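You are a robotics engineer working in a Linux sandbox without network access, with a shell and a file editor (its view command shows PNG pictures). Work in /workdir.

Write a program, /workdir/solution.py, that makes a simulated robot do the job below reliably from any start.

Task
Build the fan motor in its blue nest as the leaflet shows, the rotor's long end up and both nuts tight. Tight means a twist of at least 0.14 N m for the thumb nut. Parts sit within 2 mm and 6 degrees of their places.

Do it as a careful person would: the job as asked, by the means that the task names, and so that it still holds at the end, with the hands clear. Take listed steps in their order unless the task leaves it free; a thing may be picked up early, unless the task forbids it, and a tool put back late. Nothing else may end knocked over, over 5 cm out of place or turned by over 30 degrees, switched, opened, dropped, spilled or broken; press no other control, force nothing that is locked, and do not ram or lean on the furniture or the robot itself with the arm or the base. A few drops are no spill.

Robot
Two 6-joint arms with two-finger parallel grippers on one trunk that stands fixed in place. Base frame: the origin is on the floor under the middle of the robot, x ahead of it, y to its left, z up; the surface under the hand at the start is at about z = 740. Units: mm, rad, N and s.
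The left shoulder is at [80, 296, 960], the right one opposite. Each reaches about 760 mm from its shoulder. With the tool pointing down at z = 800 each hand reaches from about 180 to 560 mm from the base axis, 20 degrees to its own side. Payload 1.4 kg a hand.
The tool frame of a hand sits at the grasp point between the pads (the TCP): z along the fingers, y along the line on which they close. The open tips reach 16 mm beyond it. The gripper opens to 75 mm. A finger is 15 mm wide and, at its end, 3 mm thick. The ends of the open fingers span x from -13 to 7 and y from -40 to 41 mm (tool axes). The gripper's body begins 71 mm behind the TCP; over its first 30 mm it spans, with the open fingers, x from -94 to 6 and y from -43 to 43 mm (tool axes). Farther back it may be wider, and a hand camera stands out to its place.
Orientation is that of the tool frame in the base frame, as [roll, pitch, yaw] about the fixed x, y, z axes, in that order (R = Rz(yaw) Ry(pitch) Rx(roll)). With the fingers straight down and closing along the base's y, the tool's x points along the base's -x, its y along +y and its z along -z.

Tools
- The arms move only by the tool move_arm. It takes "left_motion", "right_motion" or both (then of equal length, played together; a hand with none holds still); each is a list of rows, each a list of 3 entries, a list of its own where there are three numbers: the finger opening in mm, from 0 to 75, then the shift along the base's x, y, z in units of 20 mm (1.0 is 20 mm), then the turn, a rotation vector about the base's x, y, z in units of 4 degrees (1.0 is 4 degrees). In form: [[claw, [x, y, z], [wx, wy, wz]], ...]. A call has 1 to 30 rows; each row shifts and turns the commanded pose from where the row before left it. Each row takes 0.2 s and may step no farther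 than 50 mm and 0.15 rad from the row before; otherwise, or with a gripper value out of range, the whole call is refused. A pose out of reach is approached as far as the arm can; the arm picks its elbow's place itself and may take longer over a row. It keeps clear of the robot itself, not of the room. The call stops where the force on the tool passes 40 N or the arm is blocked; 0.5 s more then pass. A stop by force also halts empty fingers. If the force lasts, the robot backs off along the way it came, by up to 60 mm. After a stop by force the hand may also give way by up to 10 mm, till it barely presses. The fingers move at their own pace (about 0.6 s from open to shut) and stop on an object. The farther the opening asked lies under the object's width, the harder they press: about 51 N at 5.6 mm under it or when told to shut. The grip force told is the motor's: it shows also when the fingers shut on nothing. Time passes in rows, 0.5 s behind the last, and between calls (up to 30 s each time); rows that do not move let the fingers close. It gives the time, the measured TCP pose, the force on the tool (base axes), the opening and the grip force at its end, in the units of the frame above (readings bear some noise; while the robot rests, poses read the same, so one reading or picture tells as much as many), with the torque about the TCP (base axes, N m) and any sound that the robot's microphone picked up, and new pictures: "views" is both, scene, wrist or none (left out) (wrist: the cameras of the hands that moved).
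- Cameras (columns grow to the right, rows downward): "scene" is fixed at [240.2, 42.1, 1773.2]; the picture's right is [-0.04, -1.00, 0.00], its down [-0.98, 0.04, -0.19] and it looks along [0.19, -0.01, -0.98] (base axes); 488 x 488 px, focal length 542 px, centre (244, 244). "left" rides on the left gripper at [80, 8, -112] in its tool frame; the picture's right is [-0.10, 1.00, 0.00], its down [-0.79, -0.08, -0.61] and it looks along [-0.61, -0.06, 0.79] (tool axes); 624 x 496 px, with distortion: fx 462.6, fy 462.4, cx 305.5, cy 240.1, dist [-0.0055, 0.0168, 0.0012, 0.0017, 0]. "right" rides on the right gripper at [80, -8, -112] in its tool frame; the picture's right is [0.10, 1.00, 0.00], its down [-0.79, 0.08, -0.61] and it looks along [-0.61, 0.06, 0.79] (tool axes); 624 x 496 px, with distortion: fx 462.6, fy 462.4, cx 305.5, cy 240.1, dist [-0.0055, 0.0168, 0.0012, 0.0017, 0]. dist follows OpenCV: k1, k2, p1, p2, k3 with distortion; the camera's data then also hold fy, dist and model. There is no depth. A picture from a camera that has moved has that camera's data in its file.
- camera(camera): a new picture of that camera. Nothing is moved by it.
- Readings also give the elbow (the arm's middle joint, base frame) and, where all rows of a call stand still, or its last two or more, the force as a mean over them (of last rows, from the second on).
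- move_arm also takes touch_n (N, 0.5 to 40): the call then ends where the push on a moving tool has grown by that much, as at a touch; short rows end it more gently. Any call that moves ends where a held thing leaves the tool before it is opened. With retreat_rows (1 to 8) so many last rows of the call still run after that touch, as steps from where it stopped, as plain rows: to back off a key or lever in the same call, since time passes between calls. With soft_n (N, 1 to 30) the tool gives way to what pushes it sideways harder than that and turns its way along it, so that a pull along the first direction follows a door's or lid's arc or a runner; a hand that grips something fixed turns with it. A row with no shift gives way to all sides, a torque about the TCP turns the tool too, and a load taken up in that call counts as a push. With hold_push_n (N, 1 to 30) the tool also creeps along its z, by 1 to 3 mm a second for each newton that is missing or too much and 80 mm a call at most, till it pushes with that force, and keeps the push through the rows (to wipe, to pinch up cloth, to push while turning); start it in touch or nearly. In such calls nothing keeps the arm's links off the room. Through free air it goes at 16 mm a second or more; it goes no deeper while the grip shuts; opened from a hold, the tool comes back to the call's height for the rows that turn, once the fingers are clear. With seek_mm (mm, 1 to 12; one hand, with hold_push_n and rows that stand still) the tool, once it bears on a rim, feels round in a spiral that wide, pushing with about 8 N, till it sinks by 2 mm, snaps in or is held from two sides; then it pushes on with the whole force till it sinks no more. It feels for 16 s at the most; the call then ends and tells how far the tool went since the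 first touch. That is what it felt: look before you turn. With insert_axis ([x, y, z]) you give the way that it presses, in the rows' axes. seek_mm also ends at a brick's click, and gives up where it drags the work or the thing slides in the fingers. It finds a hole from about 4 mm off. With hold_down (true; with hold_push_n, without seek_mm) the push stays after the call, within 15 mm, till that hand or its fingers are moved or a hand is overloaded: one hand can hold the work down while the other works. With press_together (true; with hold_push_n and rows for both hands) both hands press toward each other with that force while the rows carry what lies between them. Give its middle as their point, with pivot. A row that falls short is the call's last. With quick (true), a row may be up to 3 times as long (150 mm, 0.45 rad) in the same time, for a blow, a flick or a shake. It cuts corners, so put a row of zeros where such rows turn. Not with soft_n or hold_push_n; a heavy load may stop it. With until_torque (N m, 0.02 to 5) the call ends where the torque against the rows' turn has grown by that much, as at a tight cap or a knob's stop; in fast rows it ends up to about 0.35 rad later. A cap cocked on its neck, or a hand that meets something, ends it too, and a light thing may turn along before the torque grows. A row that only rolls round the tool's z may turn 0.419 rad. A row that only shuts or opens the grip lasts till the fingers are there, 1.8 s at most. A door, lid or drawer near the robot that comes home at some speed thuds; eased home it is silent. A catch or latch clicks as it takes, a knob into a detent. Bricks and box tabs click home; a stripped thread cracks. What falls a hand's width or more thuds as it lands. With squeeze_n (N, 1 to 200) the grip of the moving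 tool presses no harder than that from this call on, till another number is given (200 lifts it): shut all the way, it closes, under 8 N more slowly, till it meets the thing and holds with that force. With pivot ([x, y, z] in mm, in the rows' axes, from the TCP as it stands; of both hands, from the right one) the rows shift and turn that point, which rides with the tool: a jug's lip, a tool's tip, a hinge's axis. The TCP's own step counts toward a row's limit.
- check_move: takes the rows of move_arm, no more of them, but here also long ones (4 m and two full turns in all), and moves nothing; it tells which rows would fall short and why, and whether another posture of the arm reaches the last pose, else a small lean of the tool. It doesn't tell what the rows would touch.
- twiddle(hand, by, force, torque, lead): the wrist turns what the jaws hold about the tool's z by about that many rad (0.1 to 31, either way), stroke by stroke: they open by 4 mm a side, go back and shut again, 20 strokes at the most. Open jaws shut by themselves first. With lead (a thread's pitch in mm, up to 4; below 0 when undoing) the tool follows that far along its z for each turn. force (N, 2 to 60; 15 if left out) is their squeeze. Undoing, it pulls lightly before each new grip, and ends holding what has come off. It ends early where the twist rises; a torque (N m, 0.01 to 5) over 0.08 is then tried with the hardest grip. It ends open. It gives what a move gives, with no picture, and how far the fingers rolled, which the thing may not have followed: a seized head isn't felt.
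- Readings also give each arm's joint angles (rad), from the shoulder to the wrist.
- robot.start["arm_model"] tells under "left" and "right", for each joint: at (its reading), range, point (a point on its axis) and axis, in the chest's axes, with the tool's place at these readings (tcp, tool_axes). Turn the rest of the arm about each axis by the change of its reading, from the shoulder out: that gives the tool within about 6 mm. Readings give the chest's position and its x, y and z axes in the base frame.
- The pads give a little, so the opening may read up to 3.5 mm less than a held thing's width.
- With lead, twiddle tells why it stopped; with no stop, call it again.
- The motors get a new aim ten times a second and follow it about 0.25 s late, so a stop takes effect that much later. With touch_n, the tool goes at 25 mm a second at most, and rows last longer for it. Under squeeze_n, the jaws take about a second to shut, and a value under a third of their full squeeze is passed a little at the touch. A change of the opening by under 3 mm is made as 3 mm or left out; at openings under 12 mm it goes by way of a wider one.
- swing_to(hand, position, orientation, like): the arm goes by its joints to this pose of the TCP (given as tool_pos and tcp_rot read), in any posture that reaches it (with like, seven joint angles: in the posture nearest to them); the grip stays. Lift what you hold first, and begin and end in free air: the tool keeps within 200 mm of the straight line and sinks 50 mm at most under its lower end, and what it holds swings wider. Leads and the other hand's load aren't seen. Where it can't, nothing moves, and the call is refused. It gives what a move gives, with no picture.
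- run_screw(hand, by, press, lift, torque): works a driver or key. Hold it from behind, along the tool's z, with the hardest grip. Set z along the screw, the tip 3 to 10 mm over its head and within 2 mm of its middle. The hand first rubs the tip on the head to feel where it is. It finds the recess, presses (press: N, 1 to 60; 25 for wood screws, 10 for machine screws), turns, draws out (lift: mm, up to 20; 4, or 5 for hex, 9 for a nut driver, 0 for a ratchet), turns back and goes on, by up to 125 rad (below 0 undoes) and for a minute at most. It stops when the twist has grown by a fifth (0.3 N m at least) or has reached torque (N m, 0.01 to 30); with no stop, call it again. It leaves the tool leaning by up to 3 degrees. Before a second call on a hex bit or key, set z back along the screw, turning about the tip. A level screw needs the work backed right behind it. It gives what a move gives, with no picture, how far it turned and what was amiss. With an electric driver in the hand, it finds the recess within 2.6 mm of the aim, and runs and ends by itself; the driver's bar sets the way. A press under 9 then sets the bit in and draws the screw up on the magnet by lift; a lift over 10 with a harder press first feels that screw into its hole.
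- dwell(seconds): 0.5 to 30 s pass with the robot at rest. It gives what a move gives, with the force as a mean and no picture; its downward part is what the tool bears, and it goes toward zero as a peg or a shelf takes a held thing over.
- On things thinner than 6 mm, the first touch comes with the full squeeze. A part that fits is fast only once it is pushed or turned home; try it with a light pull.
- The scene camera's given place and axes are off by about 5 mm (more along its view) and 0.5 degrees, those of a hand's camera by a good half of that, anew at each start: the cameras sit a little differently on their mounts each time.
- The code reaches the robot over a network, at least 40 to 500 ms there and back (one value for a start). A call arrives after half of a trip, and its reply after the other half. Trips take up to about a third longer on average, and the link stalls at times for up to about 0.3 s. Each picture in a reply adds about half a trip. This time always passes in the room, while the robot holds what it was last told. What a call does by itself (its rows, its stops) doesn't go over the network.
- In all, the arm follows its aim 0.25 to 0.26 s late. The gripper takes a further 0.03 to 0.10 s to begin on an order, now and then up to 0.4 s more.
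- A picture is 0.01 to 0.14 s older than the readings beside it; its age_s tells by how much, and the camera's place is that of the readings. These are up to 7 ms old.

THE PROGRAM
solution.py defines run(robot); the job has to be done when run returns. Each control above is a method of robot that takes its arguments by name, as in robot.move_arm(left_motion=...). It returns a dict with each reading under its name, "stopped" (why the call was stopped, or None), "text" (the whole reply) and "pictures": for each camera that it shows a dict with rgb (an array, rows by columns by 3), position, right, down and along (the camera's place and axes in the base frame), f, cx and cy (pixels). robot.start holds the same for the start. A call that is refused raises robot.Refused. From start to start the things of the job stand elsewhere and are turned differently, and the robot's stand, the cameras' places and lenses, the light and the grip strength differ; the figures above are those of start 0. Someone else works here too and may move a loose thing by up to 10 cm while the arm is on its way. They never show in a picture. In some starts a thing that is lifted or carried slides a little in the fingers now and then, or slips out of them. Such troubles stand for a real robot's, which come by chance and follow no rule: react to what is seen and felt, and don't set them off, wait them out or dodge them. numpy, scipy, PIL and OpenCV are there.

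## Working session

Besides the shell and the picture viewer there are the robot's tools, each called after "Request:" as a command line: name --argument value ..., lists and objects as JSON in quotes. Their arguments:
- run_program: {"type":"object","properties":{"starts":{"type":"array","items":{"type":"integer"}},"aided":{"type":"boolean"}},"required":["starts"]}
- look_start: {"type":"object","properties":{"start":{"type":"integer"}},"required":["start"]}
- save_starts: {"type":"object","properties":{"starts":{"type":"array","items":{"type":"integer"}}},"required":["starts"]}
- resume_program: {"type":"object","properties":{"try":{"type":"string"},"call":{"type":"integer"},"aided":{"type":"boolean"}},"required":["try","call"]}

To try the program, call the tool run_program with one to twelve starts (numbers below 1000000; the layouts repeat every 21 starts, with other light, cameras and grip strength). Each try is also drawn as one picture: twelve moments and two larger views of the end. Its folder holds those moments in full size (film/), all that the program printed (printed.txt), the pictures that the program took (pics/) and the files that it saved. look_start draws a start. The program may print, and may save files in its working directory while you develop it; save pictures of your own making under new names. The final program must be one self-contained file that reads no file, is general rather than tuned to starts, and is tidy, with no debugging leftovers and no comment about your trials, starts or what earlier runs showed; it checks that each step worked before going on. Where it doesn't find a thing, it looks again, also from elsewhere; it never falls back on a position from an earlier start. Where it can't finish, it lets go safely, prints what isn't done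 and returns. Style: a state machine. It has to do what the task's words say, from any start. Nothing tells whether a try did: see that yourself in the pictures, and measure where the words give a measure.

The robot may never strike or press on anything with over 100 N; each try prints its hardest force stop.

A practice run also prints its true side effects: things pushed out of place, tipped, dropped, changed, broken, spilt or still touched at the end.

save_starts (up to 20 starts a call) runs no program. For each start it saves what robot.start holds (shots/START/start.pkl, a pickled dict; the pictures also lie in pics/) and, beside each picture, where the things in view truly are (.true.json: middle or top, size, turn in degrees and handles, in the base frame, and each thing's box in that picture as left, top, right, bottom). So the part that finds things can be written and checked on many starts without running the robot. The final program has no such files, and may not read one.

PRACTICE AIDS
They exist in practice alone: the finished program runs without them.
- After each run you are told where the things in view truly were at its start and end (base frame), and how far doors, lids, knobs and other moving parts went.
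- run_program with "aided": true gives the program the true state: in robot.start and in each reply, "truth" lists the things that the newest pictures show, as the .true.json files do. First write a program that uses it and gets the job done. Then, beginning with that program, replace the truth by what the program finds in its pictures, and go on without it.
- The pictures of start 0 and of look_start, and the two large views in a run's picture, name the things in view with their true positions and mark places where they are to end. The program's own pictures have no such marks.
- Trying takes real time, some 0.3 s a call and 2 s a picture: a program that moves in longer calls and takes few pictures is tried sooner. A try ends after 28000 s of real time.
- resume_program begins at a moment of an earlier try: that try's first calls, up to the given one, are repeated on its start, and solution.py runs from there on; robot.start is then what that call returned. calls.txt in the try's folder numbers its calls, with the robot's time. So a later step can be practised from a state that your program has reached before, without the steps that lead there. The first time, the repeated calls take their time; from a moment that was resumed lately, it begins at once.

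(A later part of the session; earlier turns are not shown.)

```bash
cd /workdir && cat src/z_main.py
```

```text
# ---------------------------------------------------------------------------------------------
# The job, as a state machine
# ---------------------------------------------------------------------------------------------

PARKING = {"left": 30, "right": 0}  # headings (degrees) at which an idle arm waits
SCANS = ({"left": (6, -14, -34), "right": (22, 0)},
         {"left": (16, -4, -24, -44), "right": (44, 32, 11)})
CALIBRATION = ((0, 0, 340), (28, 8, 290), (-28, 8, 290), (0, -11, 300), (0, 17, 280))  # swing, tilt, distance
THROUGH = 2.2  # a part this far under a gate has passed it (mm)
PECKS = 14
TIGHT = 0.22  # N m, with a margin over the 0.14 that is asked for
TROUBLES = 9  # in one step, before giving up


class State(enum.Enum):
    FIND_NEST = enum.auto()
    CALIBRATE = enum.auto()
    SURVEY = enum.auto()
    PICK = enum.auto()
    SET_DOWN = enum.auto()
    INSERT = enum.auto()
    RELEASE = enum.auto()
    CHECK = enum.auto()
    PRESS = enum.auto()
    RUN_DOWN = enum.auto()
    TIGHTEN = enum.auto()
    NEXT_STEP = enum.auto()
    RECOVER = enum.auto()
    FINISH = enum.auto()
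    GIVE_UP = enum.auto()
    END = enum.auto()


class Job:
    """Each state is the method of its name, which returns the next state or raises Trouble."""

    def __init__(self, robot):
        self.robot = robot
        self.hands = [Hand(robot, name) for name in ("left", "right")]
        self.hand = self.hands[0]
        self.site = self.plan = self.strokes = self.seen = None
        self.calibrated = False
        self.steps = list(STEPS)
        self.counts = collections.Counter()
        self.trouble = ""

    def run(self, state=State.FIND_NEST):
        while state is not State.END:
            enter(self, state)  #D
            try:
                self.counts[state] += 1
                state = getattr(self, state.name.lower())()
            except (Trouble, self.robot.Refused) as trouble:
                trace("\nTROUBLE", state.name, trouble)  #D
                self.trouble = str(trouble)
                state = State.RECOVER if self.counts[State.RECOVER] < TROUBLES else State.GIVE_UP

    @property
    def step(self):
        return self.steps[0]

    # ----- getting about

    def park(self, hand):
        joints = hand.lookout(PARKING[hand.name] * DEG, 280)
        if np.abs(joints - hand.joints).max() > 0.05:
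            self.leave(hand, joints)

    def leave(self, hand, joints, **options):
        """Goes to readings high above the bench."""
        hand.follow([*(self.site.route(hand, hand.model(joints)[0])[:1] if self.site else []), joints], **options)

    def use(self, hand):
        if hand is not self.hand:
            self.park(self.hand)
        self.hand = hand
        return hand

    def travel(self, target, **options):
        self.hand.follow(self.site.route(self.hand, target), **options)

    # ----- finding the way round

    def find_nest(self):
        for hand in self.hands:
            hand.find_mount()
            self.park(hand)
        nest = next((place for place in map(blue_patch, self.wide_views()) if place is not None), None)
        if nest is None:
            raise Trouble("the blue nest is not to be seen")
        self.site = Site(self.hands, nest)
        return State.CALIBRATE

    def wide_views(self):
        yield View(self.robot.camera(camera="scene")["pictures"]["scene"])
        for scan, hand in itertools.product(SCANS, self.hands):
            for heading in scan[hand.name]:
                self.use(hand).follow([hand.lookout(heading * DEG, 300)], look=True)
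                yield hand.view()

    def calibrate(self):
        """Each hand looks at the nest from several sides and so learns where it truly is."""
        site, whole = self.site, NEST.joined(REAR)
        for hand in self.hands:
            self.use(hand)
            bearing, distance = hand.bearing_of(site.nest[:3, 3])
            tilt, found = np.clip((distance - 480) / 4.5, 12, 28) * DEG, 0
            for swing, more, away in CALIBRATION:
                target = hand.sight(site.nest[:3, 3] + 10 * UP, bearing + swing * DEG, tilt + more * DEG, away)
                hand.follow([hand.nearest(shifted(target, UP * max(0, BENCH + 150 - target[2, 3])))], look=True)
                view = hand.view()
                start = view.locate(whole, site.nest, 28, [hand.body()])[0] if found else self.first_sight(view)
                fit = hand.measure(view, whole, site.nest, start=start, spreads=WIDE)
                trace("  cal", hand.name, round(fit.agreement, 2), fit.step * D6)  #D
                if fit.good(0.7):
                    hand.learn(fit, view)
                    found += 1
            if found < 3:
                raise Trouble(f"the {hand.name} hand does not see the nest well")
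        self.calibrated = True
        return State.SURVEY

    def first_sight(self, view):
        """The nest in a picture of a hand that is not calibrated. The first hand settles how it is turned."""
        site, others, patch = self.site, [self.hand.body()], blue_patch(view)
        if patch is None:
            return view.locate(NEST, site.nest, 66, others)[0]
        guesses = [upright(view.eye + (patch[:3, 3] - view.eye) * scale, yaw_of(patch) + yaw * DEG)
                   for scale in (0.93, 1, 1.07) for yaw in (-7, 0, 7, 83, 90, 97)]
        found = view.search(NEST, guesses, 18, others)[0]
        if self.hand is self.hands[0]:
            site.nest = site.home = site.stack = upright(site.nest[:3, 3], wrap(yaw_of(found), math.pi))
        return upright(found[:3, 3], yaw_of(site.nest) + wrap(yaw_of(found) - yaw_of(site.nest), math.pi))

    def survey(self):
        """Charts the bench anew, as things may have been moved, and plans the next move of a part."""
        site, kind = self.site, self.step.kind
        chart, needed = Chart(site.nest[:3, 3], site.bodies()), sum(step.kind is kind for step in self.steps)
        for scan, claw, radius in zip(SCANS, (4, OPEN), (280, 340)):
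            for hand in (self.hand, site.other(self.hand)):
                other = site.other(self.use(hand))
                for heading in scan[hand.name]:
                    self.leave(hand, hand.lookout(heading * DEG, radius), claw=claw, look=True)
                    chart.add(hand.view(), hand.body(), other.spheres(other.joints))
            if len(chart.of_kind(kind)) >= needed:
                break
        site.chart = chart
        trace("  chart", [(p.kind.name, *p.foot[:2].round().tolist()) for p in chart.parts])  #D
        if not chart.of_kind(kind):
            raise Trouble(f"no {kind.name} stands on the bench")
        self.park(self.hand)
        self.plan = site.plan(self.step, may_relay=self.counts[State.SET_DOWN] < 2)
        if self.plan is None:
            raise Trouble(f"no hand can bring the {kind.name} to its place")
        p = self.plan  #D
        trace("  plan", p.hand.name, round(p.cost, 1), p.part.foot, np.array([p.tilt, p.take, p.give]) / DEG, p.spot)  #D
        return State.PICK

    # ----- moving a part

    def pick(self):
        plan, hand = self.plan, self.use(self.plan.hand)
        kind, back = plan.part.kind, -level(plan.take)
        hand.attend(plan.part.place, uncertainty([6, 6, 0.1], [0.05, 0.05, 2 if kind.square else 0.01]))

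        def grasp():
            turned = wrap(yaw_of(hand.subject) - plan.take, 90 * DEG) if kind.square else 0
            return kind.grasp(hand.subject[:3, 3], plan.take + turned, plan.tilt)

        def look(reach):
            view, others = hand.view(), self.site.bodies()
            start = view.locate(kind.shape, hand.subject, reach, [hand.body(), *others])[0]
            fit = hand.measure(view, kind.shape, None, others, start=start, spreads=WIDE)
            trace("  see", round(fit.agreement, 2), fit.step * D6, "miss", difference(hand.place, grasp()) * D6)  #D
            if not fit.good(0.62):
                raise Trouble(f"the {kind.name} is no longer where it was")
            hand.learn(fit, view)

        self.travel(shifted(grasp(), 45 * UP + 20 * back), claw=OPEN, look=True)
        look(50)
        hand.go(shifted(grasp(), (26 if kind.square else 14) * UP + 3 * back), pace=16, claw=kind.claw, look=True)
        look(12)
        hand.go(shifted(grasp(), 3 * UP), pace=6, look=True)
        look(6)
        for attempt in range(6):
            miss = np.abs(difference(hand.place, grasp())[:3]).max()
            if miss < (0.9 if kind.hold < 5 else 1.5) + 0.15 * attempt:
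                break
            hand.follow([hand.fine(grasp(), hand.subject[:3, 3])], pace=3, look=True)
            look(4)
        else:
            raise Trouble(f"the fingers do not get round the {kind.name}")
        hand.grip(0, squeeze_n=HARDEST)
        self.take_up(kind, hand.subject)
        self.site.chart.parts = [part for part in self.site.chart.parts if part is not plan.part]
        return State.INSERT if plan.spot is None else State.SET_DOWN

    def take_up(self, kind, place):
        """Lifts what the fingers have shut on a little, and makes sure of it."""
        hand = self.hand
        load = Load(hand, kind, place)
        trace("  closed", hand.opening, load.held[:3, 3])  #D
        if not load.is_there():
            raise Trouble(f"the fingers missed the {kind.name}")
        load.held[1, 3] = 0
        hand.load, hand.weight = load, kind.weight
        hand.go(shifted(hand.place, 22 * UP), pace=8, look=True)
        load.check(hand.view(), self.site.bodies())
        trace(" at", load.held[:3, 3])  #D

    def holding(self, foot, square_to=None):
        """The tool's pose at which the load stands upright at `foot`, with the planned heading."""
        load = self.hand.load
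        yaw = yaw_of(load.place) + self.plan.give - heading_of(self.hand.place)
        if square_to is not None and load.kind.square:
            yaw += wrap(yaw_of(square_to) - yaw, 90 * DEG)
        return upright(foot, yaw) @ inverse(load.held)

    def set_down(self):
        """Stands the load on a bare spot, to be taken anew from there."""
        hand, spot = self.hand, self.plan.spot
        self.travel(self.holding(spot + 25 * UP), look=True)
        hand.load.check(hand.view())
        hand.go(self.holding(spot + 6 * UP), pace=5)
        for depth in (0, 5, 10, 15):
            hand.go(self.holding(spot - depth * UP), pace=1.5, free=False)
            if hand.load.place[2, 3] > BENCH - depth + 5:
                break
        self.let_go(40)
        return State.SURVEY

    def let_go(self, rise):
        hand, kind = self.hand, self.hand.load.kind
        hand.weight = 0.0
        hand.ease()
        hand.load = None
        hand.grip(release_claw(kind))
        hand.go(shifted(hand.place, rise * UP), pace=10)

    # ----- fitting a part

    def offset(self):
        """Where the load's foot is: its distance from the line of its seat, and its height."""
        foot = apply(inverse(self.site.seat(self.step, 0)), self.hand.load.place[:3, 3])
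        return float(np.linalg.norm(foot[:2])), float(foot[2])

    def in_line(self, height, aside=(0, 0)):
        return self.holding(self.site.seat(self.step, height)[:3, 3] + [*aside, 0], self.site.stack)

    def move_load(self, *heights, aside=(0, 0), **options):
        hand = self.hand
        route = [hand.fine(self.in_line(height, aside), hand.load.place[:3, 3]) for height in heights]
        hand.follow(route, look=True, **options)
        self.site.observe(hand)
        trace(" ->", heights, difference(hand.place, self.in_line(0))[3:] / DEG,  #D
              apply(inverse(self.site.seat(self.step, 0)), hand.load.place[:3, 3]), hand.push[2])  #D
        return self.offset()

    def insert(self):
        hand, site, step = self.hand, self.site, self.step
        site.attend(hand)
        self.travel(self.in_line(site.hover(step) + 3), look=True)
        site.observe(hand)
        trace(" hover", self.offset())  #D
        for gate in step.gates:
            self.lower_to(gate + 2.5, stride=28 if gate == step.gates[0] else 12)
            self.pass_gate(gate)
        if step.rest < step.gates[-1] - THROUGH:
            self.lower_to(step.rest - 1, stride=12)
        return State.RELEASE

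    def lower_to(self, goal, stride):
        """Lowers the load in line; where it binds it is pushed a little, then left."""
        height, stalls = self.offset()[1], 0
        while height > goal + 1.5 and stalls < 4:
            stop = goal + 7 if height > goal + 16 and stride > 20 else goal
            before, height = height, self.move_load(max(stop, height - stride), pace=stride / 4, free=stride > 20)[1]
            stalls = stalls + 1 if before - height < 1 else 0
            self.hand.push = -1.5 * stalls * UP
        self.hand.push = NO_FORCE

    def pass_gate(self, gate):
        """Pecks until the load goes in; after some tries it feels round about the line."""
        shallow = self.step.rest > gate - THROUGH
        for peck in range(PECKS):
            if self.offset()[1] < gate - THROUGH:
                return
            aside = 0.8 * level(2.4 * peck)[:2] * (peck > 4 and not shallow)
            if peck:
                self.move_load(gate + 7, gate + 2.5, aside=aside, pace=2.5)
            off, height = self.move_load(gate + 1, gate - 6, aside=aside, pace=1.5, free=False)
            if height < gate - THROUGH or shallow and off < 0.5 + 0.03 * peck and height < gate + 0.6:
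                return
        raise Trouble(f"the {self.step.name} does not go in")

    def push_down(self, joints, force):
        """Presses down from these readings with a force that rises slowly, and takes it off again."""
        hand, aims = self.hand, []
        for share in np.r_[np.linspace(0.1, 1, 3 + int(force / 2.5)), 1, 1]:
            hand.push = -share * force * UP
            aims.append(hand.aim_for(joints, 0))
        try:
            hand.play(aims, [hand.claw] * len(aims))
            trace("  pushed", force, hand.reply[hand.name + "_ft_force"])  #D
        finally:
            hand.push = NO_FORCE
            aims = np.linspace(hand.aim, hand.aim_for(joints, 0), 3 + int(force / 4))
            hand.play(aims, [hand.claw] * len(aims))

    def release(self):
        hand, step = self.hand, self.step
        self.seen = hand.load.place
        if step.kind is not NUT:
            hand.weight = 0.0
            self.push_down(hand.joints, 6 if step.rest > step.seat else 3)
        self.let_go(max(10.0, self.site.hover(step) - 8 - self.offset()[1] - step.kind.hold))
        return State.CHECK

    def find_on_stack(self, view, heights):
        """The step's part on the stack, at about one of the given heights, or None."""
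        site, kind = self.site, self.step.kind
        others, spread = [self.hand.body(), *site.bodies()], uncertainty([0.5, 0.5, 2], [1, 1, 1])
        fits = [view.fit(kind.shape, site.seat(self.step, height), spread, others) for height in heights]
        fit = max(fits, key=lambda found: found.agreement)
        trace(" on stack", round(fit.agreement, 2), fit.count, difference(fit.place, site.seat(self.step, 0)) * D6)  #D
        return fit.place if fit.good(0.62) else None

    def check(self):
        """Looks whether the part is home, and decides what it still needs."""
        hand, site, step = self.hand, self.site, self.step
        site.attend(hand)
        foot = site.seat(step, step.seat + step.kind.face)[:3, 3]
        bearing, distance = hand.bearing_of(foot)
        target = hand.sight(foot, bearing, np.clip((distance - 440) / 5, 10, 30) * DEG, 190)
        self.travel(shifted(target, UP * max(0, BENCH + OVER_ALL + 18 - target[2, 3])), claw=OPEN, look=True)
        view = site.observe(hand, [(step.kind.shape, site.seat(step, step.rest))], kept=0.3)
        self.seen = self.find_on_stack(view, np.arange(step.seat, step.gates[0] + 3, 2.5))
        if self.seen is None:
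            return State.SURVEY
        foot = apply(inverse(site.seat(step, 0)), self.seen[:3, 3])
        if step.kind is NUT and foot[2] < step.gates[0] - THROUGH:
            return State.NEXT_STEP if self.counts["tight"] and foot[2] < step.seat + 1.5 else State.RUN_DOWN
        if foot[2] < step.seat + (0.7 if self.counts[State.PRESS] < 2 else 1.4):
            return State.NEXT_STEP
        if self.counts[State.PRESS] < 4:
            return State.PRESS
        raise Trouble(f"the {step.name} does not go home")

    def press(self):
        """Presses the part home with the fingertips."""
        hand, site, step, plan = self.hand, self.site, self.step, self.plan
        relative, axes = inverse(site.stack) @ self.seen, tool_axes(plan.give, plan.tilt)

        def above(height):
            top = apply(site.stack @ relative, (step.kind.face + height) * UP)
            return pose(top - axes @ [FINGER_FRONT - 1.5, 0, FINGER_END], axes)

        self.travel(above(max(20.0, site.hover(step) - relative[2, 3] - step.kind.face)), claw=step.span + 14)
        for height, claw in ((14, step.span + 14), (5, step.span), (2, step.span)):
            hand.follow([hand.fine(above(height), site.stack[:3, 3])], pace=height, claw=claw, look=True)
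            site.observe(hand, [(step.kind.shape, site.stack @ relative)])
            trace(" press", difference(hand.place, above(0)) * D6)  #D
        joints = hand.fine(above(0), site.stack[:3, 3])
        hand.follow([joints], pace=1.5, free=False)
        self.push_down(joints, min(33, 24 + 4 * self.counts[State.PRESS]))
        hand.go(above(10), pace=5)
        hand.go(above(max(20.0, site.hover(step) - relative[2, 3] - step.kind.face - 8)), pace=12, claw=step.span + 14)
        return State.CHECK

    # ----- nuts

    def at_nut(self, heading):
        return NUT.grasp(self.seen[:3, 3], heading, self.strokes[1])

    def arc(self, headings):
        route, joints = [], self.hand.joints
        for heading in headings:
            joints = self.hand.joints_for(self.at_nut(heading), joints)[0]
            route.append(joints)
        return route

    def see_nut(self):
        """Measures the nut's height on its stud."""
        height = apply(inverse(self.site.stack), self.seen[:3, 3])[2]
        view = self.site.observe(self.hand, [(NUT.shape, self.seen)])
        place = self.find_on_stack(view, [height])
        if place is None:
            raise Trouble("the nut does not show on its stud")
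        height = apply(inverse(self.site.stack), place[:3, 3])[2]
        self.seen = self.site.seat(self.step, height)
        return height

    def grip_nut(self, squeeze):
        hand, first = self.hand, self.strokes[2][0]
        for _ in range(3):
            miss = difference(hand.place, self.at_nut(first))[:3]
            trace("  nut miss", miss)  #D
            if np.abs(miss).max() < 1.6:
                break
            hand.follow([hand.fine(self.at_nut(first), self.seen[:3, 3])], pace=3)
        hand.grip(0, squeeze_n=squeeze)
        if abs(hand.opening - NUT.width + 1) > 3.5:
            raise Trouble("the fingers missed the nut")

    def turn_back(self):
        """Lets the nut go and swings back to the beginning of a stroke."""
        hand = self.hand
        hand.ease()
        hand.grip(NUT_CLAW)
        now = heading_of(hand.place)
        hand.follow(self.arc([h for h in self.strokes[2][::-1] if h > now] or self.strokes[2][:1]), pace=32, look=True)
        return self.see_nut()

    def run_down(self):
        """Turns the nut down its stud with a light grip, stroke by stroke."""
        site, step = self.site, self.step
        self.counts["tight"] = 0
        self.park(self.hand)
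        self.strokes = site.stroke(step)
        if self.strokes is None:
            raise Trouble("no hand can turn the nut")
        hand, headings = self.use(self.strokes[0]), self.strokes[2]
        trace("  strokes", hand.name, np.array([self.strokes[1], headings[0], headings[-1]]) / DEG)  #D
        site.attend(hand)
        middle = headings[len(headings) // 2]
        self.travel(shifted(self.at_nut(middle), 38 * UP), claw=NUT_CLAW, look=True)
        self.see_nut()
        hand.go(shifted(self.at_nut(middle), 12 * UP), pace=10, look=True)
        self.see_nut()
        hand.go(self.at_nut(middle), pace=4)
        heights = [self.turn_back()]
        while heights[-1] > step.seat + 0.35:
            if len(heights) > 5 and heights[-6] - heights[-1] < 0.25:
                if heights[-1] < step.seat + 1.5:
                    break
                raise Trouble("the nut does not run down")
            self.grip_nut(12)
            hand.push = -1.0 * UP * (heights[-1] > step.rest - 0.6)
            hand.follow(self.arc(headings[1:]), pace=24, free=False)
            trace("  turned", hand.opening, round(hand.twist(self.seen[:3, 3]), 2), difference(hand.place, self.at_nut(headings[-1])) * D6)  #D
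            heights.append(self.turn_back())
        return State.TIGHTEN

    def twists(self):
        """Goes through a stroke in small steps, and yields the twist read after each."""
        for joints in self.arc(self.strokes[2][1:]):
            self.hand.follow([joints], pace=20, free=False)
            yield self.hand.twist(self.seen[:3, 3])

    def tighten(self):
        """Turns on with a firm grip until the twist, less that of an empty stroke, is enough."""
        idle = np.array(list(self.twists()))
        trace("  idle", idle)  #D
        idle = np.polyval(np.polyfit(np.arange(len(idle)), idle, 1), np.arange(len(idle)))
        for _ in range(9):
            self.turn_back()
            self.grip_nut(HARDEST)
            felt = []
            for twist, friction in zip(self.twists(), idle):
                felt.append(twist - friction)
                if len(felt) > 2 and np.mean(felt[-3:]) > TIGHT:
                    self.counts["tight"] = 1
                    break
            trace("  felt", np.array(felt), self.hand.opening)  #D
            if self.counts["tight"]:
                self.hand.ease()
                self.hand.grip(NUT_CLAW)
                self.hand.follow([self.hand.nearest(shifted(self.hand.place, 16 * UP))], pace=8)
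                return State.CHECK
        raise Trouble("the nut does not come tight")

    # ----- between the steps

    def next_step(self):
        step = self.steps.pop(0)
        self.site.built = self.site.built.joined(step.kind.shape, (*step.centre, step.seat))
        self.counts.clear()
        return State.SURVEY if self.steps else State.FINISH

    def recover(self):
        """Gets the hand clear, and takes up the step again from what is then seen."""
        hand = self.hand
        hand.ease()
        if not self.calibrated:
            return State.FIND_NEST
        if hand.load and hand.load.is_there():
            off, height = self.offset()
            if off < 3 and height < self.step.gates[-1] - THROUGH:
                return State.RELEASE
            hand.go(shifted(hand.place, 8 * UP), pace=4)
            if self.counts[State.INSERT] % 2 and self.plan.spot is None:
                return State.INSERT
            spot = self.site.free_spot(hand, hand, self.plan.part, self.plan.tilt)
            if spot is None:
                return State.INSERT
            self.plan.give, self.plan.spot = spot
            return State.SET_DOWN
        hand.load, hand.weight = None, 0.0
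        hand.grip(min(OPEN, hand.opening + 8), squeeze_n=HARDEST)
        return State.CHECK

    def finish(self):
        for hand in self.hands:
            self.park(hand)
        print("The motor is built and both nuts are tight.")
        return State.END

    def give_up(self):
        print(f"Not done: {', '.join(step.name for step in self.steps)}. Last trouble: {self.trouble}.")
        for hand in self.hands:
            try:
                if hand.load:
                    self.let_go(20)
                self.park(hand)
            except (Trouble, self.robot.Refused) as trouble:
                print(f"The {hand.name} hand stays where it is: {trouble}.")
        return State.END


def run(robot):
    Job(robot).run()
```

```bash
cd /workdir && cat build.py devrun.py sub.py dev.py st.py t3.py a3.py t2.py; ls; ls runs | tail -15
```

```text
import sys,glob,re
# build.py final | dev [run call STATE] | files...
src=''.join(open(f).read() for f in sorted(glob.glob('/workdir/src/[a-z]_*.py')))
a=sys.argv[1:] or ['dev']
if a[0]=='final': src=''.join(l for l in src.splitlines(True) if not l.rstrip().endswith('#D'))
else:
    src+=open('/workdir/devrun.py').read()+'RESUME=%r\n'%((a[1],int(a[2]),a[3]) if len(a)>3 else None,)
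    if len(a)==2 or len(a)==5: src+=open(a[-1]).read()
open('/workdir/solution.py','w').write(src)


# ---- development harness
import pickle,time,os,io,sys
np.set_printoptions(precision=2,suppress=True,linewidth=250)
D6=np.array([1,1,1,1/DEG,1/DEG,1/DEG])
_log=None
def trace(*a,**k):
    global _log
    if _log is None: _log=open('log.txt','w')
    print(*a,**k,file=_log,flush=True)
_rec=None
def record(what,h,**k):
    global _rec
    if _rec is None: _rec=open('rec.pkl','wb')
    if 'fit' in k:
        f=k.pop('fit');k.update(place=f.place,information=f.information,agreement=f.agreement,step=f.step,loose=bool(f.slopes[0,36]),errors=h.errors.copy())
    r=h.reply
    pickle.dump(dict(what=what,n=h.robot.n,hand=h.name,joints=h.joints,slack=h.slack,weight=h.weight,push=h.push,aim=h.aim,command=h.command,read=h.read,tool=h.place,lag=h.lag.values.copy(),
        force=r[h.name+'_ft_force'],torque=r[h.name+'_torque'],opening=h.opening,time=r.get('time_s'),text=r.get('text'),**k),_rec);_rec.flush()
class Counter:
    """Counts calls and pictures, keeps the last truth."""
    def __init__(s,robot,n=0):
        s.robot=robot;s.Refused=robot.Refused;s.start=robot.start;s.n=n;s.pics=0;s.time=0;s.truth=robot.start.get('truth');s.t0=time.time()
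    def __getattr__(s,name):
        if name.startswith('__'): raise AttributeError(name)
        def call(**kw):
            r=getattr(s.robot,name)(**kw);s.n+=1;s.pics+=len(r.get('pictures') or {});s.time=r.get('time_s',s.time)
            if r.get('pictures') and r.get('truth'): s.truth=r['truth']
            odd=[l for l in r['text'].split('\n') if not l.startswith(('left','right','chest','time_s','picture','/')) or 'reach' in l]
            if odd: trace('  {',s.n,' | '.join(odd)[:300],'}')
            return r
        return call
class _P(pickle.Pickler):
    def persistent_id(s,o):
        if isinstance(o,Counter): return 'robot'
        if isinstance(o,type) and globals().get(o.__name__) is o: return 'g:'+o.__name__
        if isinstance(o,State): return 's:'+o.name
        if isinstance(o,Kind): return 'k:%d'%KINDS.index(o)
        if isinstance(o,Step): return 't:%d'%STEPS.index(o)
        if isinstance(o,dict) and 'rgb' in o: return 'none'
def _load(f,robot):
    class U(pickle.Unpickler):
        def persistent_load(s,p):
            if p=='robot': return robot
            if p=='none': return None
            k,v=p.split(':');return {'g':lambda:globals()[v],'s':lambda:State[v],'k':lambda:KINDS[int(v)],'t':lambda:STEPS[int(v)]}[k]()
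    return U(open(f,'rb')).load()
def enter(job,state):
    r=job.robot
    trace(f'\n== {state.name} {job.steps[0].name if job.steps else ""} call {r.n} pics {r.pics} t {r.time} real {time.time()-r.t0:.0f}')
    if state in (State.NEXT_STEP,State.RECOVER,State.FINISH) and r.truth: trace('  truth',[(t['name'][:9],*t['centre'][:2],t['foot_top_z'][0]-740,t.get('tilt')) for t in r.truth if 'leaflet' not in t['name']])
    if KEEP and state not in (State.FIND_NEST,State.CALIBRATE):
        ch=job.site.chart if job.site else None
        if ch: ch.sights=[];ch.room=ch.room.astype(np.float16)
        import gzip
        with gzip.open(f'state_{r.n}_{state.name}.pkl','wb',1) as f: _P(f).dump((job,state))
KEEP=True
def run(robot):
    if RESUME:
        import gzip,glob
        f=glob.glob(f'/workdir/runs/{RESUME[0]}/state_{RESUME[1]}_{RESUME[2]}.pkl')[0];open('/tmp/_s%d.pkl'%os.getpid(),'wb').write(gzip.open(f).read())
        rb=Counter(robot,RESUME[1]);job,state=_load('/tmp/_s%d.pkl'%os.getpid(),rb)
        for h in job.hands: h.reply={**h.reply,'pictures':None}
        job.run(state)
    else: Job(Counter(robot)).run()
def sub(p,*pairs):
    p='/workdir/src/'+p;s=open(p).read()
    for a,b in pairs:
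        if isinstance(a,tuple):
            i=s.index(a[0]);assert s.count(a[0])==1,(p,a[0],s.count(a[0]));j=s.index(a[1],i+1) if a[1] else len(s);s=s[:i]+b+s[j:]
        else:
            assert s.count(a)==1,(p,a,s.count(a))
            s=s.replace(a,b)
    open(p,'w').write(s)
import pickle, json, sys, glob, os
for f in sorted(glob.glob('/workdir/src/[a-z]_*.py')): exec(compile(open(f).read(),f,'exec'))
np.set_printoptions(precision=2,suppress=True,linewidth=200)
def load_pic(path):
    d=json.load(open(path[:-4]+'.json')); d['rgb']=cv2.imread(path)[:,:,::-1]; return d
def draw(view,bodies,others=(),box=None,sc=3,gam=0.8,flip=True):
    im=(255*(view.rgb/255)**gam).astype(np.uint8)[:,:,::-1]
    pts=[]
    for i,(s,p) in enumerate(bodies):
        l,n,c=view.edges(s,p,[b for j,b in enumerate(bodies) if j!=i]+list(others))
        if len(l)==0: continue
        px=view.project(apply(p,l)); o,w=view.match(px,n,c,0.8); pts.append(np.c_[px,w])
    pts=np.vstack(pts) if pts else np.zeros((0,3))
    if box is None:
        box=[*np.maximum(pts[:,:2].min(0)-15,0).astype(int),*np.minimum(pts[:,:2].max(0)+15,view.size).astype(int)] if len(pts) else [0,0,*view.size]
    x0,y0,x1,y1=box
    c=cv2.resize(im[y0:y1,x0:x1],None,fx=sc,fy=sc,interpolation=cv2.INTER_CUBIC)
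    for u,v,w in pts:
        cv2.circle(c,(int(((u-x0+.5)*sc-.5)*16),int(((v-y0+.5)*sc-.5)*16)),int(16*(1.0 if sc>2 else 0.7)),(0,255,255) if w>0.25 else (0,0,255),-1,cv2.LINE_AA,4)
    return c[::-1,::-1].copy() if flip else c
def sheet(ims,out,W=1800):
    rows=[];cur=[];w=0
    for i in ims:
        if w+i.shape[1]>W and cur: rows.append(cur);cur=[];w=0
        cur.append(i);w+=i.shape[1]+2
    rows.append(cur);R=[]
    for r in rows:
        H=max(i.shape[0] for i in r);R.append(np.hstack([np.pad(i,((0,H-i.shape[0]+2),(0,2),(0,0))) for i in r]))
    W=max(r.shape[1] for r in R)
    cv2.imwrite(out,np.vstack([np.pad(r,((0,0),(0,W-r.shape[1]),(0,0))) for r in R]))
def dims_fit(make,D,free,data,spreads=(2,1.5,1,1,0.8,0.8),prior=0.7,verbose=True):
    """data: list of [view,place,cov,prior_place,others]; joint fit of dimensions and poses"""
    D=dict(D);D0=dict(D)
    for sp in spreads:
        S=make(D);n=len(free);H=np.eye(n)/prior**2*0.05;g=np.zeros(n);back=[]
        Sd=[make({**D,k:D[k]+1e-3}) for k in free]
        for d in data:
            v,place,cov,pp,oth=d
            eye=apply(inverse(place),v.eye);rows=S.edges(eye)
            l,nr,c=v.edges(S,place,oth)
            idx=[np.argmin(np.abs(rows[:,:3]-x).sum(1)) for x in l]
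            P=apply(place,l);px=v.project(P);o,w=v.match(px,nr,c,sp)
            pull=np.stack([((v.project(P+0.01*a)-px)*nr).sum(1)/0.01 for a in np.eye(3)],1)
            Jp=np.hstack([pull,np.cross(P-place[:3,3],pull)])
            Jd=[]
            for s2 in Sd:
                r2=s2.edges(eye)
                Jd.append((((r2[idx,:3]-l)/1e-3@place[:3,:3].T)*pull).sum(1) if len(r2)==len(rows) else np.zeros(len(l)))
            Jd=np.array(Jd).T;K=np.linalg.inv(cov)
            A=Jp.T@(Jp*w[:,None])+K;B=Jp.T@(Jd*w[:,None]);b=Jp.T@(w*o)+K@difference(pp,place)
            Ai=np.linalg.inv(A);H+=Jd.T@(Jd*w[:,None])-B.T@Ai@B;g+=Jd.T@(w*o)-B.T@Ai@b;back.append((Ai,B,b))
        x=np.linalg.solve(H,g)
        for k,dx in zip(free,x):D[k]+=dx
        for d,(Ai,B,b) in zip(data,back): d[1]=nudged(d[1],Ai@(b-B@x))
    if verbose:
        sd=np.sqrt(np.diag(np.linalg.inv(H)))*0.5
        print('  '.join(f'{k}={D[k]:.2f}({s:.2f})' for k,s in zip(free,sd)))
    return D
def read_tool(r,h): return pose(r[h+'_tool_pos'],Rotation.from_euler('xyz',r[h+'_tcp_rot']).as_matrix())
def finger_cal(r,h):
    v=View(r['pictures'][h]);cam=inverse(read_tool(r,h))@v.camera;v.camera=cam
    S=gripper_shape(r[h+'_opening'],1 if h=='left' else -1);S.solids=[];p=np.eye(4);best=None
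    for dz in (-4,0,4):
        p0=shifted(p,v.camera[:3,2]*dz);sh,sc=v.best_shift(S,p0,30)
        if best is None or sc>best[0]: best=(sc,shifted(p0,(v.rays(v.centre+sh)-v.rays(v.centre))*130))
    ft=v.fit(S,p,uncertainty(3,.25),start=best[1],spreads=(6,4,4,3,2,1.5,1,.8))
    return inverse(ft.place)@cam,ft
D6=np.array([1,1,1,1/DEG,1/DEG,1/DEG])
def trace(*a,**k): pass
def record(*a,**k): pass
def records(run):
    f=open(glob.glob(f'/workdir/runs/{run}*/rec.pkl')[0],'rb');R=[]
    while True:
        try: R.append(pickle.load(f))
        except EOFError: return R
from dev import *
import gzip
exec(open('/workdir/devrun.py').read().split('def enter')[0].replace('def trace','def trace_').replace('def record','def record_'))
def state(run,call,name=None):
    f=glob.glob(f'/workdir/runs/{run}*/state_{call}_{name or "*"}.pkl')[0];open('/tmp/_st.pkl','wb').write(gzip.open(f).read())
    class U(pickle.Unpickler):
        def find_class(s,m,n): return globals()[n] if n in globals() and not m.startswith(('numpy','collections','builtins')) else super().find_class(m,n)
        def persistent_load(s,p):
            if p in('robot','none'): return None
            k,v=p.split(':');return {'g':lambda:globals()[v],'s':lambda:State[v],'k':lambda:KINDS[int(v)],'t':lambda:STEPS[int(v)]}[k]()
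    return U(open('/tmp/_st.pkl','rb')).load()[0]
from dev import *
import time
NM={'ball bearing':BEARING,'thumb nut':NUT,'wound stator':STATOR,'rotor':ROTOR,'front motor bracket':BRACKET}
NY=[90,190,40,140,-10,-10,-10,-10,-10,190,190,None]
for k in map(int,sys.argv[1:]):
    s=pickle.load(open(f'shots/{k}/start.pkl','rb'));T=json.load(open(f'shots/{k}/pics/000_scene.true.json'));T=T if isinstance(T,list) else T['things']
    class Rb: start=s
    H=[Hand(Rb,n) for n in ('left','right')]
    for h in H: h.joints=h.lookout(PARKING[h.name]*DEG,280)
    t=[t for t in T if t['name'].startswith('rear')]
    g=blue_patch(View(s['pictures']['scene']))
    n=t[0]['centre'][:2] if t else [round((g[0,3]-35)/50)*50+35,round((g[1,3]+10)/50)*50-10]
    site=Site(H,upright([*n,740]));ch=site.chart=Chart(site.nest[:3,3],site.bodies());ch.bare[:]=True
    ch.parts=[Part(NM[t['name']],upright([*t['centre'][:2],740],t['yaw']*DEG),1) for t in T if t['name'] in NM]
    cl=np.ones_like(ch.bare,np.uint8);c=cells_of(site.nest[None,:3,3]+[45,-146,0])[0];cl[c[1]-20:c[1]+20,c[0]-16:c[0]+16]=0;ch.room=cv2.distanceTransform(cl,cv2.DIST_L2,3)*CELL
    out=f'{k} {n} ';t0=time.time()
    for st in STEPS:
        for r in range(3):
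            p=site.plan(st,r<2) if ch.of_kind(st.kind) else None
            if p is None: out+='NONE ';break
            out+=f'{p.hand.name[0]}{p.tilt/DEG:.0f}/{p.give/DEG:.0f}c{p.cost:.0f}'+('>' if p.spot is not None else ' ')
            ch.parts.remove(p.part)
            if p.spot is None: break
            ch.parts.append(Part(st.kind,upright(p.spot,p.give),1))
        if st.kind is NUT:
            x=site.stroke(st);out+=f'[{x[0].name[0]}{x[1]/DEG:.0f}:{(x[2][0]-x[2][-1])/DEG:.0f}] ' if x else '[NO] '
        site.built=site.built.joined(st.kind.shape,(*st.centre,st.seat))
    print(out,round(time.time()-t0),flush=True)
from dev import *
def dense(shape):
    P=[]
    for s in shape.solids:
        if not s.square and s.half[0]<6:
            P+= [[*s.centre,z,s.half[0]] for z in np.arange(s.z[1],s.z[0],-2)]
    return np.array(P)
def gap(built,grasp,claw):
    P=dense(built);g=gripper_shape(claw,1,0)
    loc=apply(inverse(grasp),P[:,:3]);d=min((s.distance(loc)-P[:,3]).min() for s in g.solids)
    return min(d,built.distance(apply(grasp,gripper_points(claw))[2*12:]))
hs=np.arange(-75,76,7.5)
print('      ',hs.astype(int))
for tilt in (14,18,22,26,30,34):
    print(tilt,'hold',np.array([min(gap(REAR,BEARING.grasp(np.array([0,0,16.9]),h*DEG,tilt*DEG),c) for c in (21,25,30)) for h in hs]).round().astype(int))
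for tilt in (14,18,22,26,30,34):
    def ab(h):
        ax=tool_axes(h*DEG,tilt*DEG);return pose(np.array([0,0,21.])-ax@[FINGER_FRONT-1.5,0,FINGER_END],ax)
    print(tilt,'press',np.array([gap(REAR,ab(h),12) for h in hs]).round().astype(int))
from dev import *
import time
ims=[]
for f in sorted(glob.glob('runs/030*/scan.pkl')):
    N,shots,T=pickle.load(open(f,'rb'));ch=Chart(N[:3,3],[(NEST.joined(REAR),N)]);t0=time.time()
    for name,p,cam,op,place,sph,tr in shots[:4 if '4' in f[-12:] else 7]:
        v=View(p);v.camera=cam;ch.add(v,(gripper_shape(op,1 if name=='left' else -1),place),sph)
    print(f,round(time.time()-t0,1),[p.kind.name[:3] for p in ch.parts])
    im=np.zeros((*ch.bare.shape,3),np.uint8);im[ch.bare]=(60,120,60);im[ch.room==0]=(0,0,255)
    for p in ch.parts: cv2.circle(im,tuple(map(int,cells_of(p.foot[None])[0])),int(p.kind.radius/2),(0,255,255),1)
    ims.append(np.ascontiguousarray(im.transpose(1,0,2)[::-1,::-1][:,50:-30]))
sheet(ims,'tmp/a.png',1800);print(len(gripper_points(30)))
a1.py
a2.py
a3.py
a4.py
a5.py
a6.py
a7.py
an21.py
build.py
crop.py
dev.py
devrun.py
exp1.py
old
parts_dev.py
pics
plot.py
runs
scenes.py
shots
solution.py
src
st.py
start0
sub.py
t1.py
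t2.py
t3.py
tile.py
tmp
x1.py
030_start43
030_start46
030_start47
030_start48
030_start50
030_start51
030_start52
030_start55
031_start63
032_start63
033_start63
034_start63
035_start63
036_start63
037_start63
```

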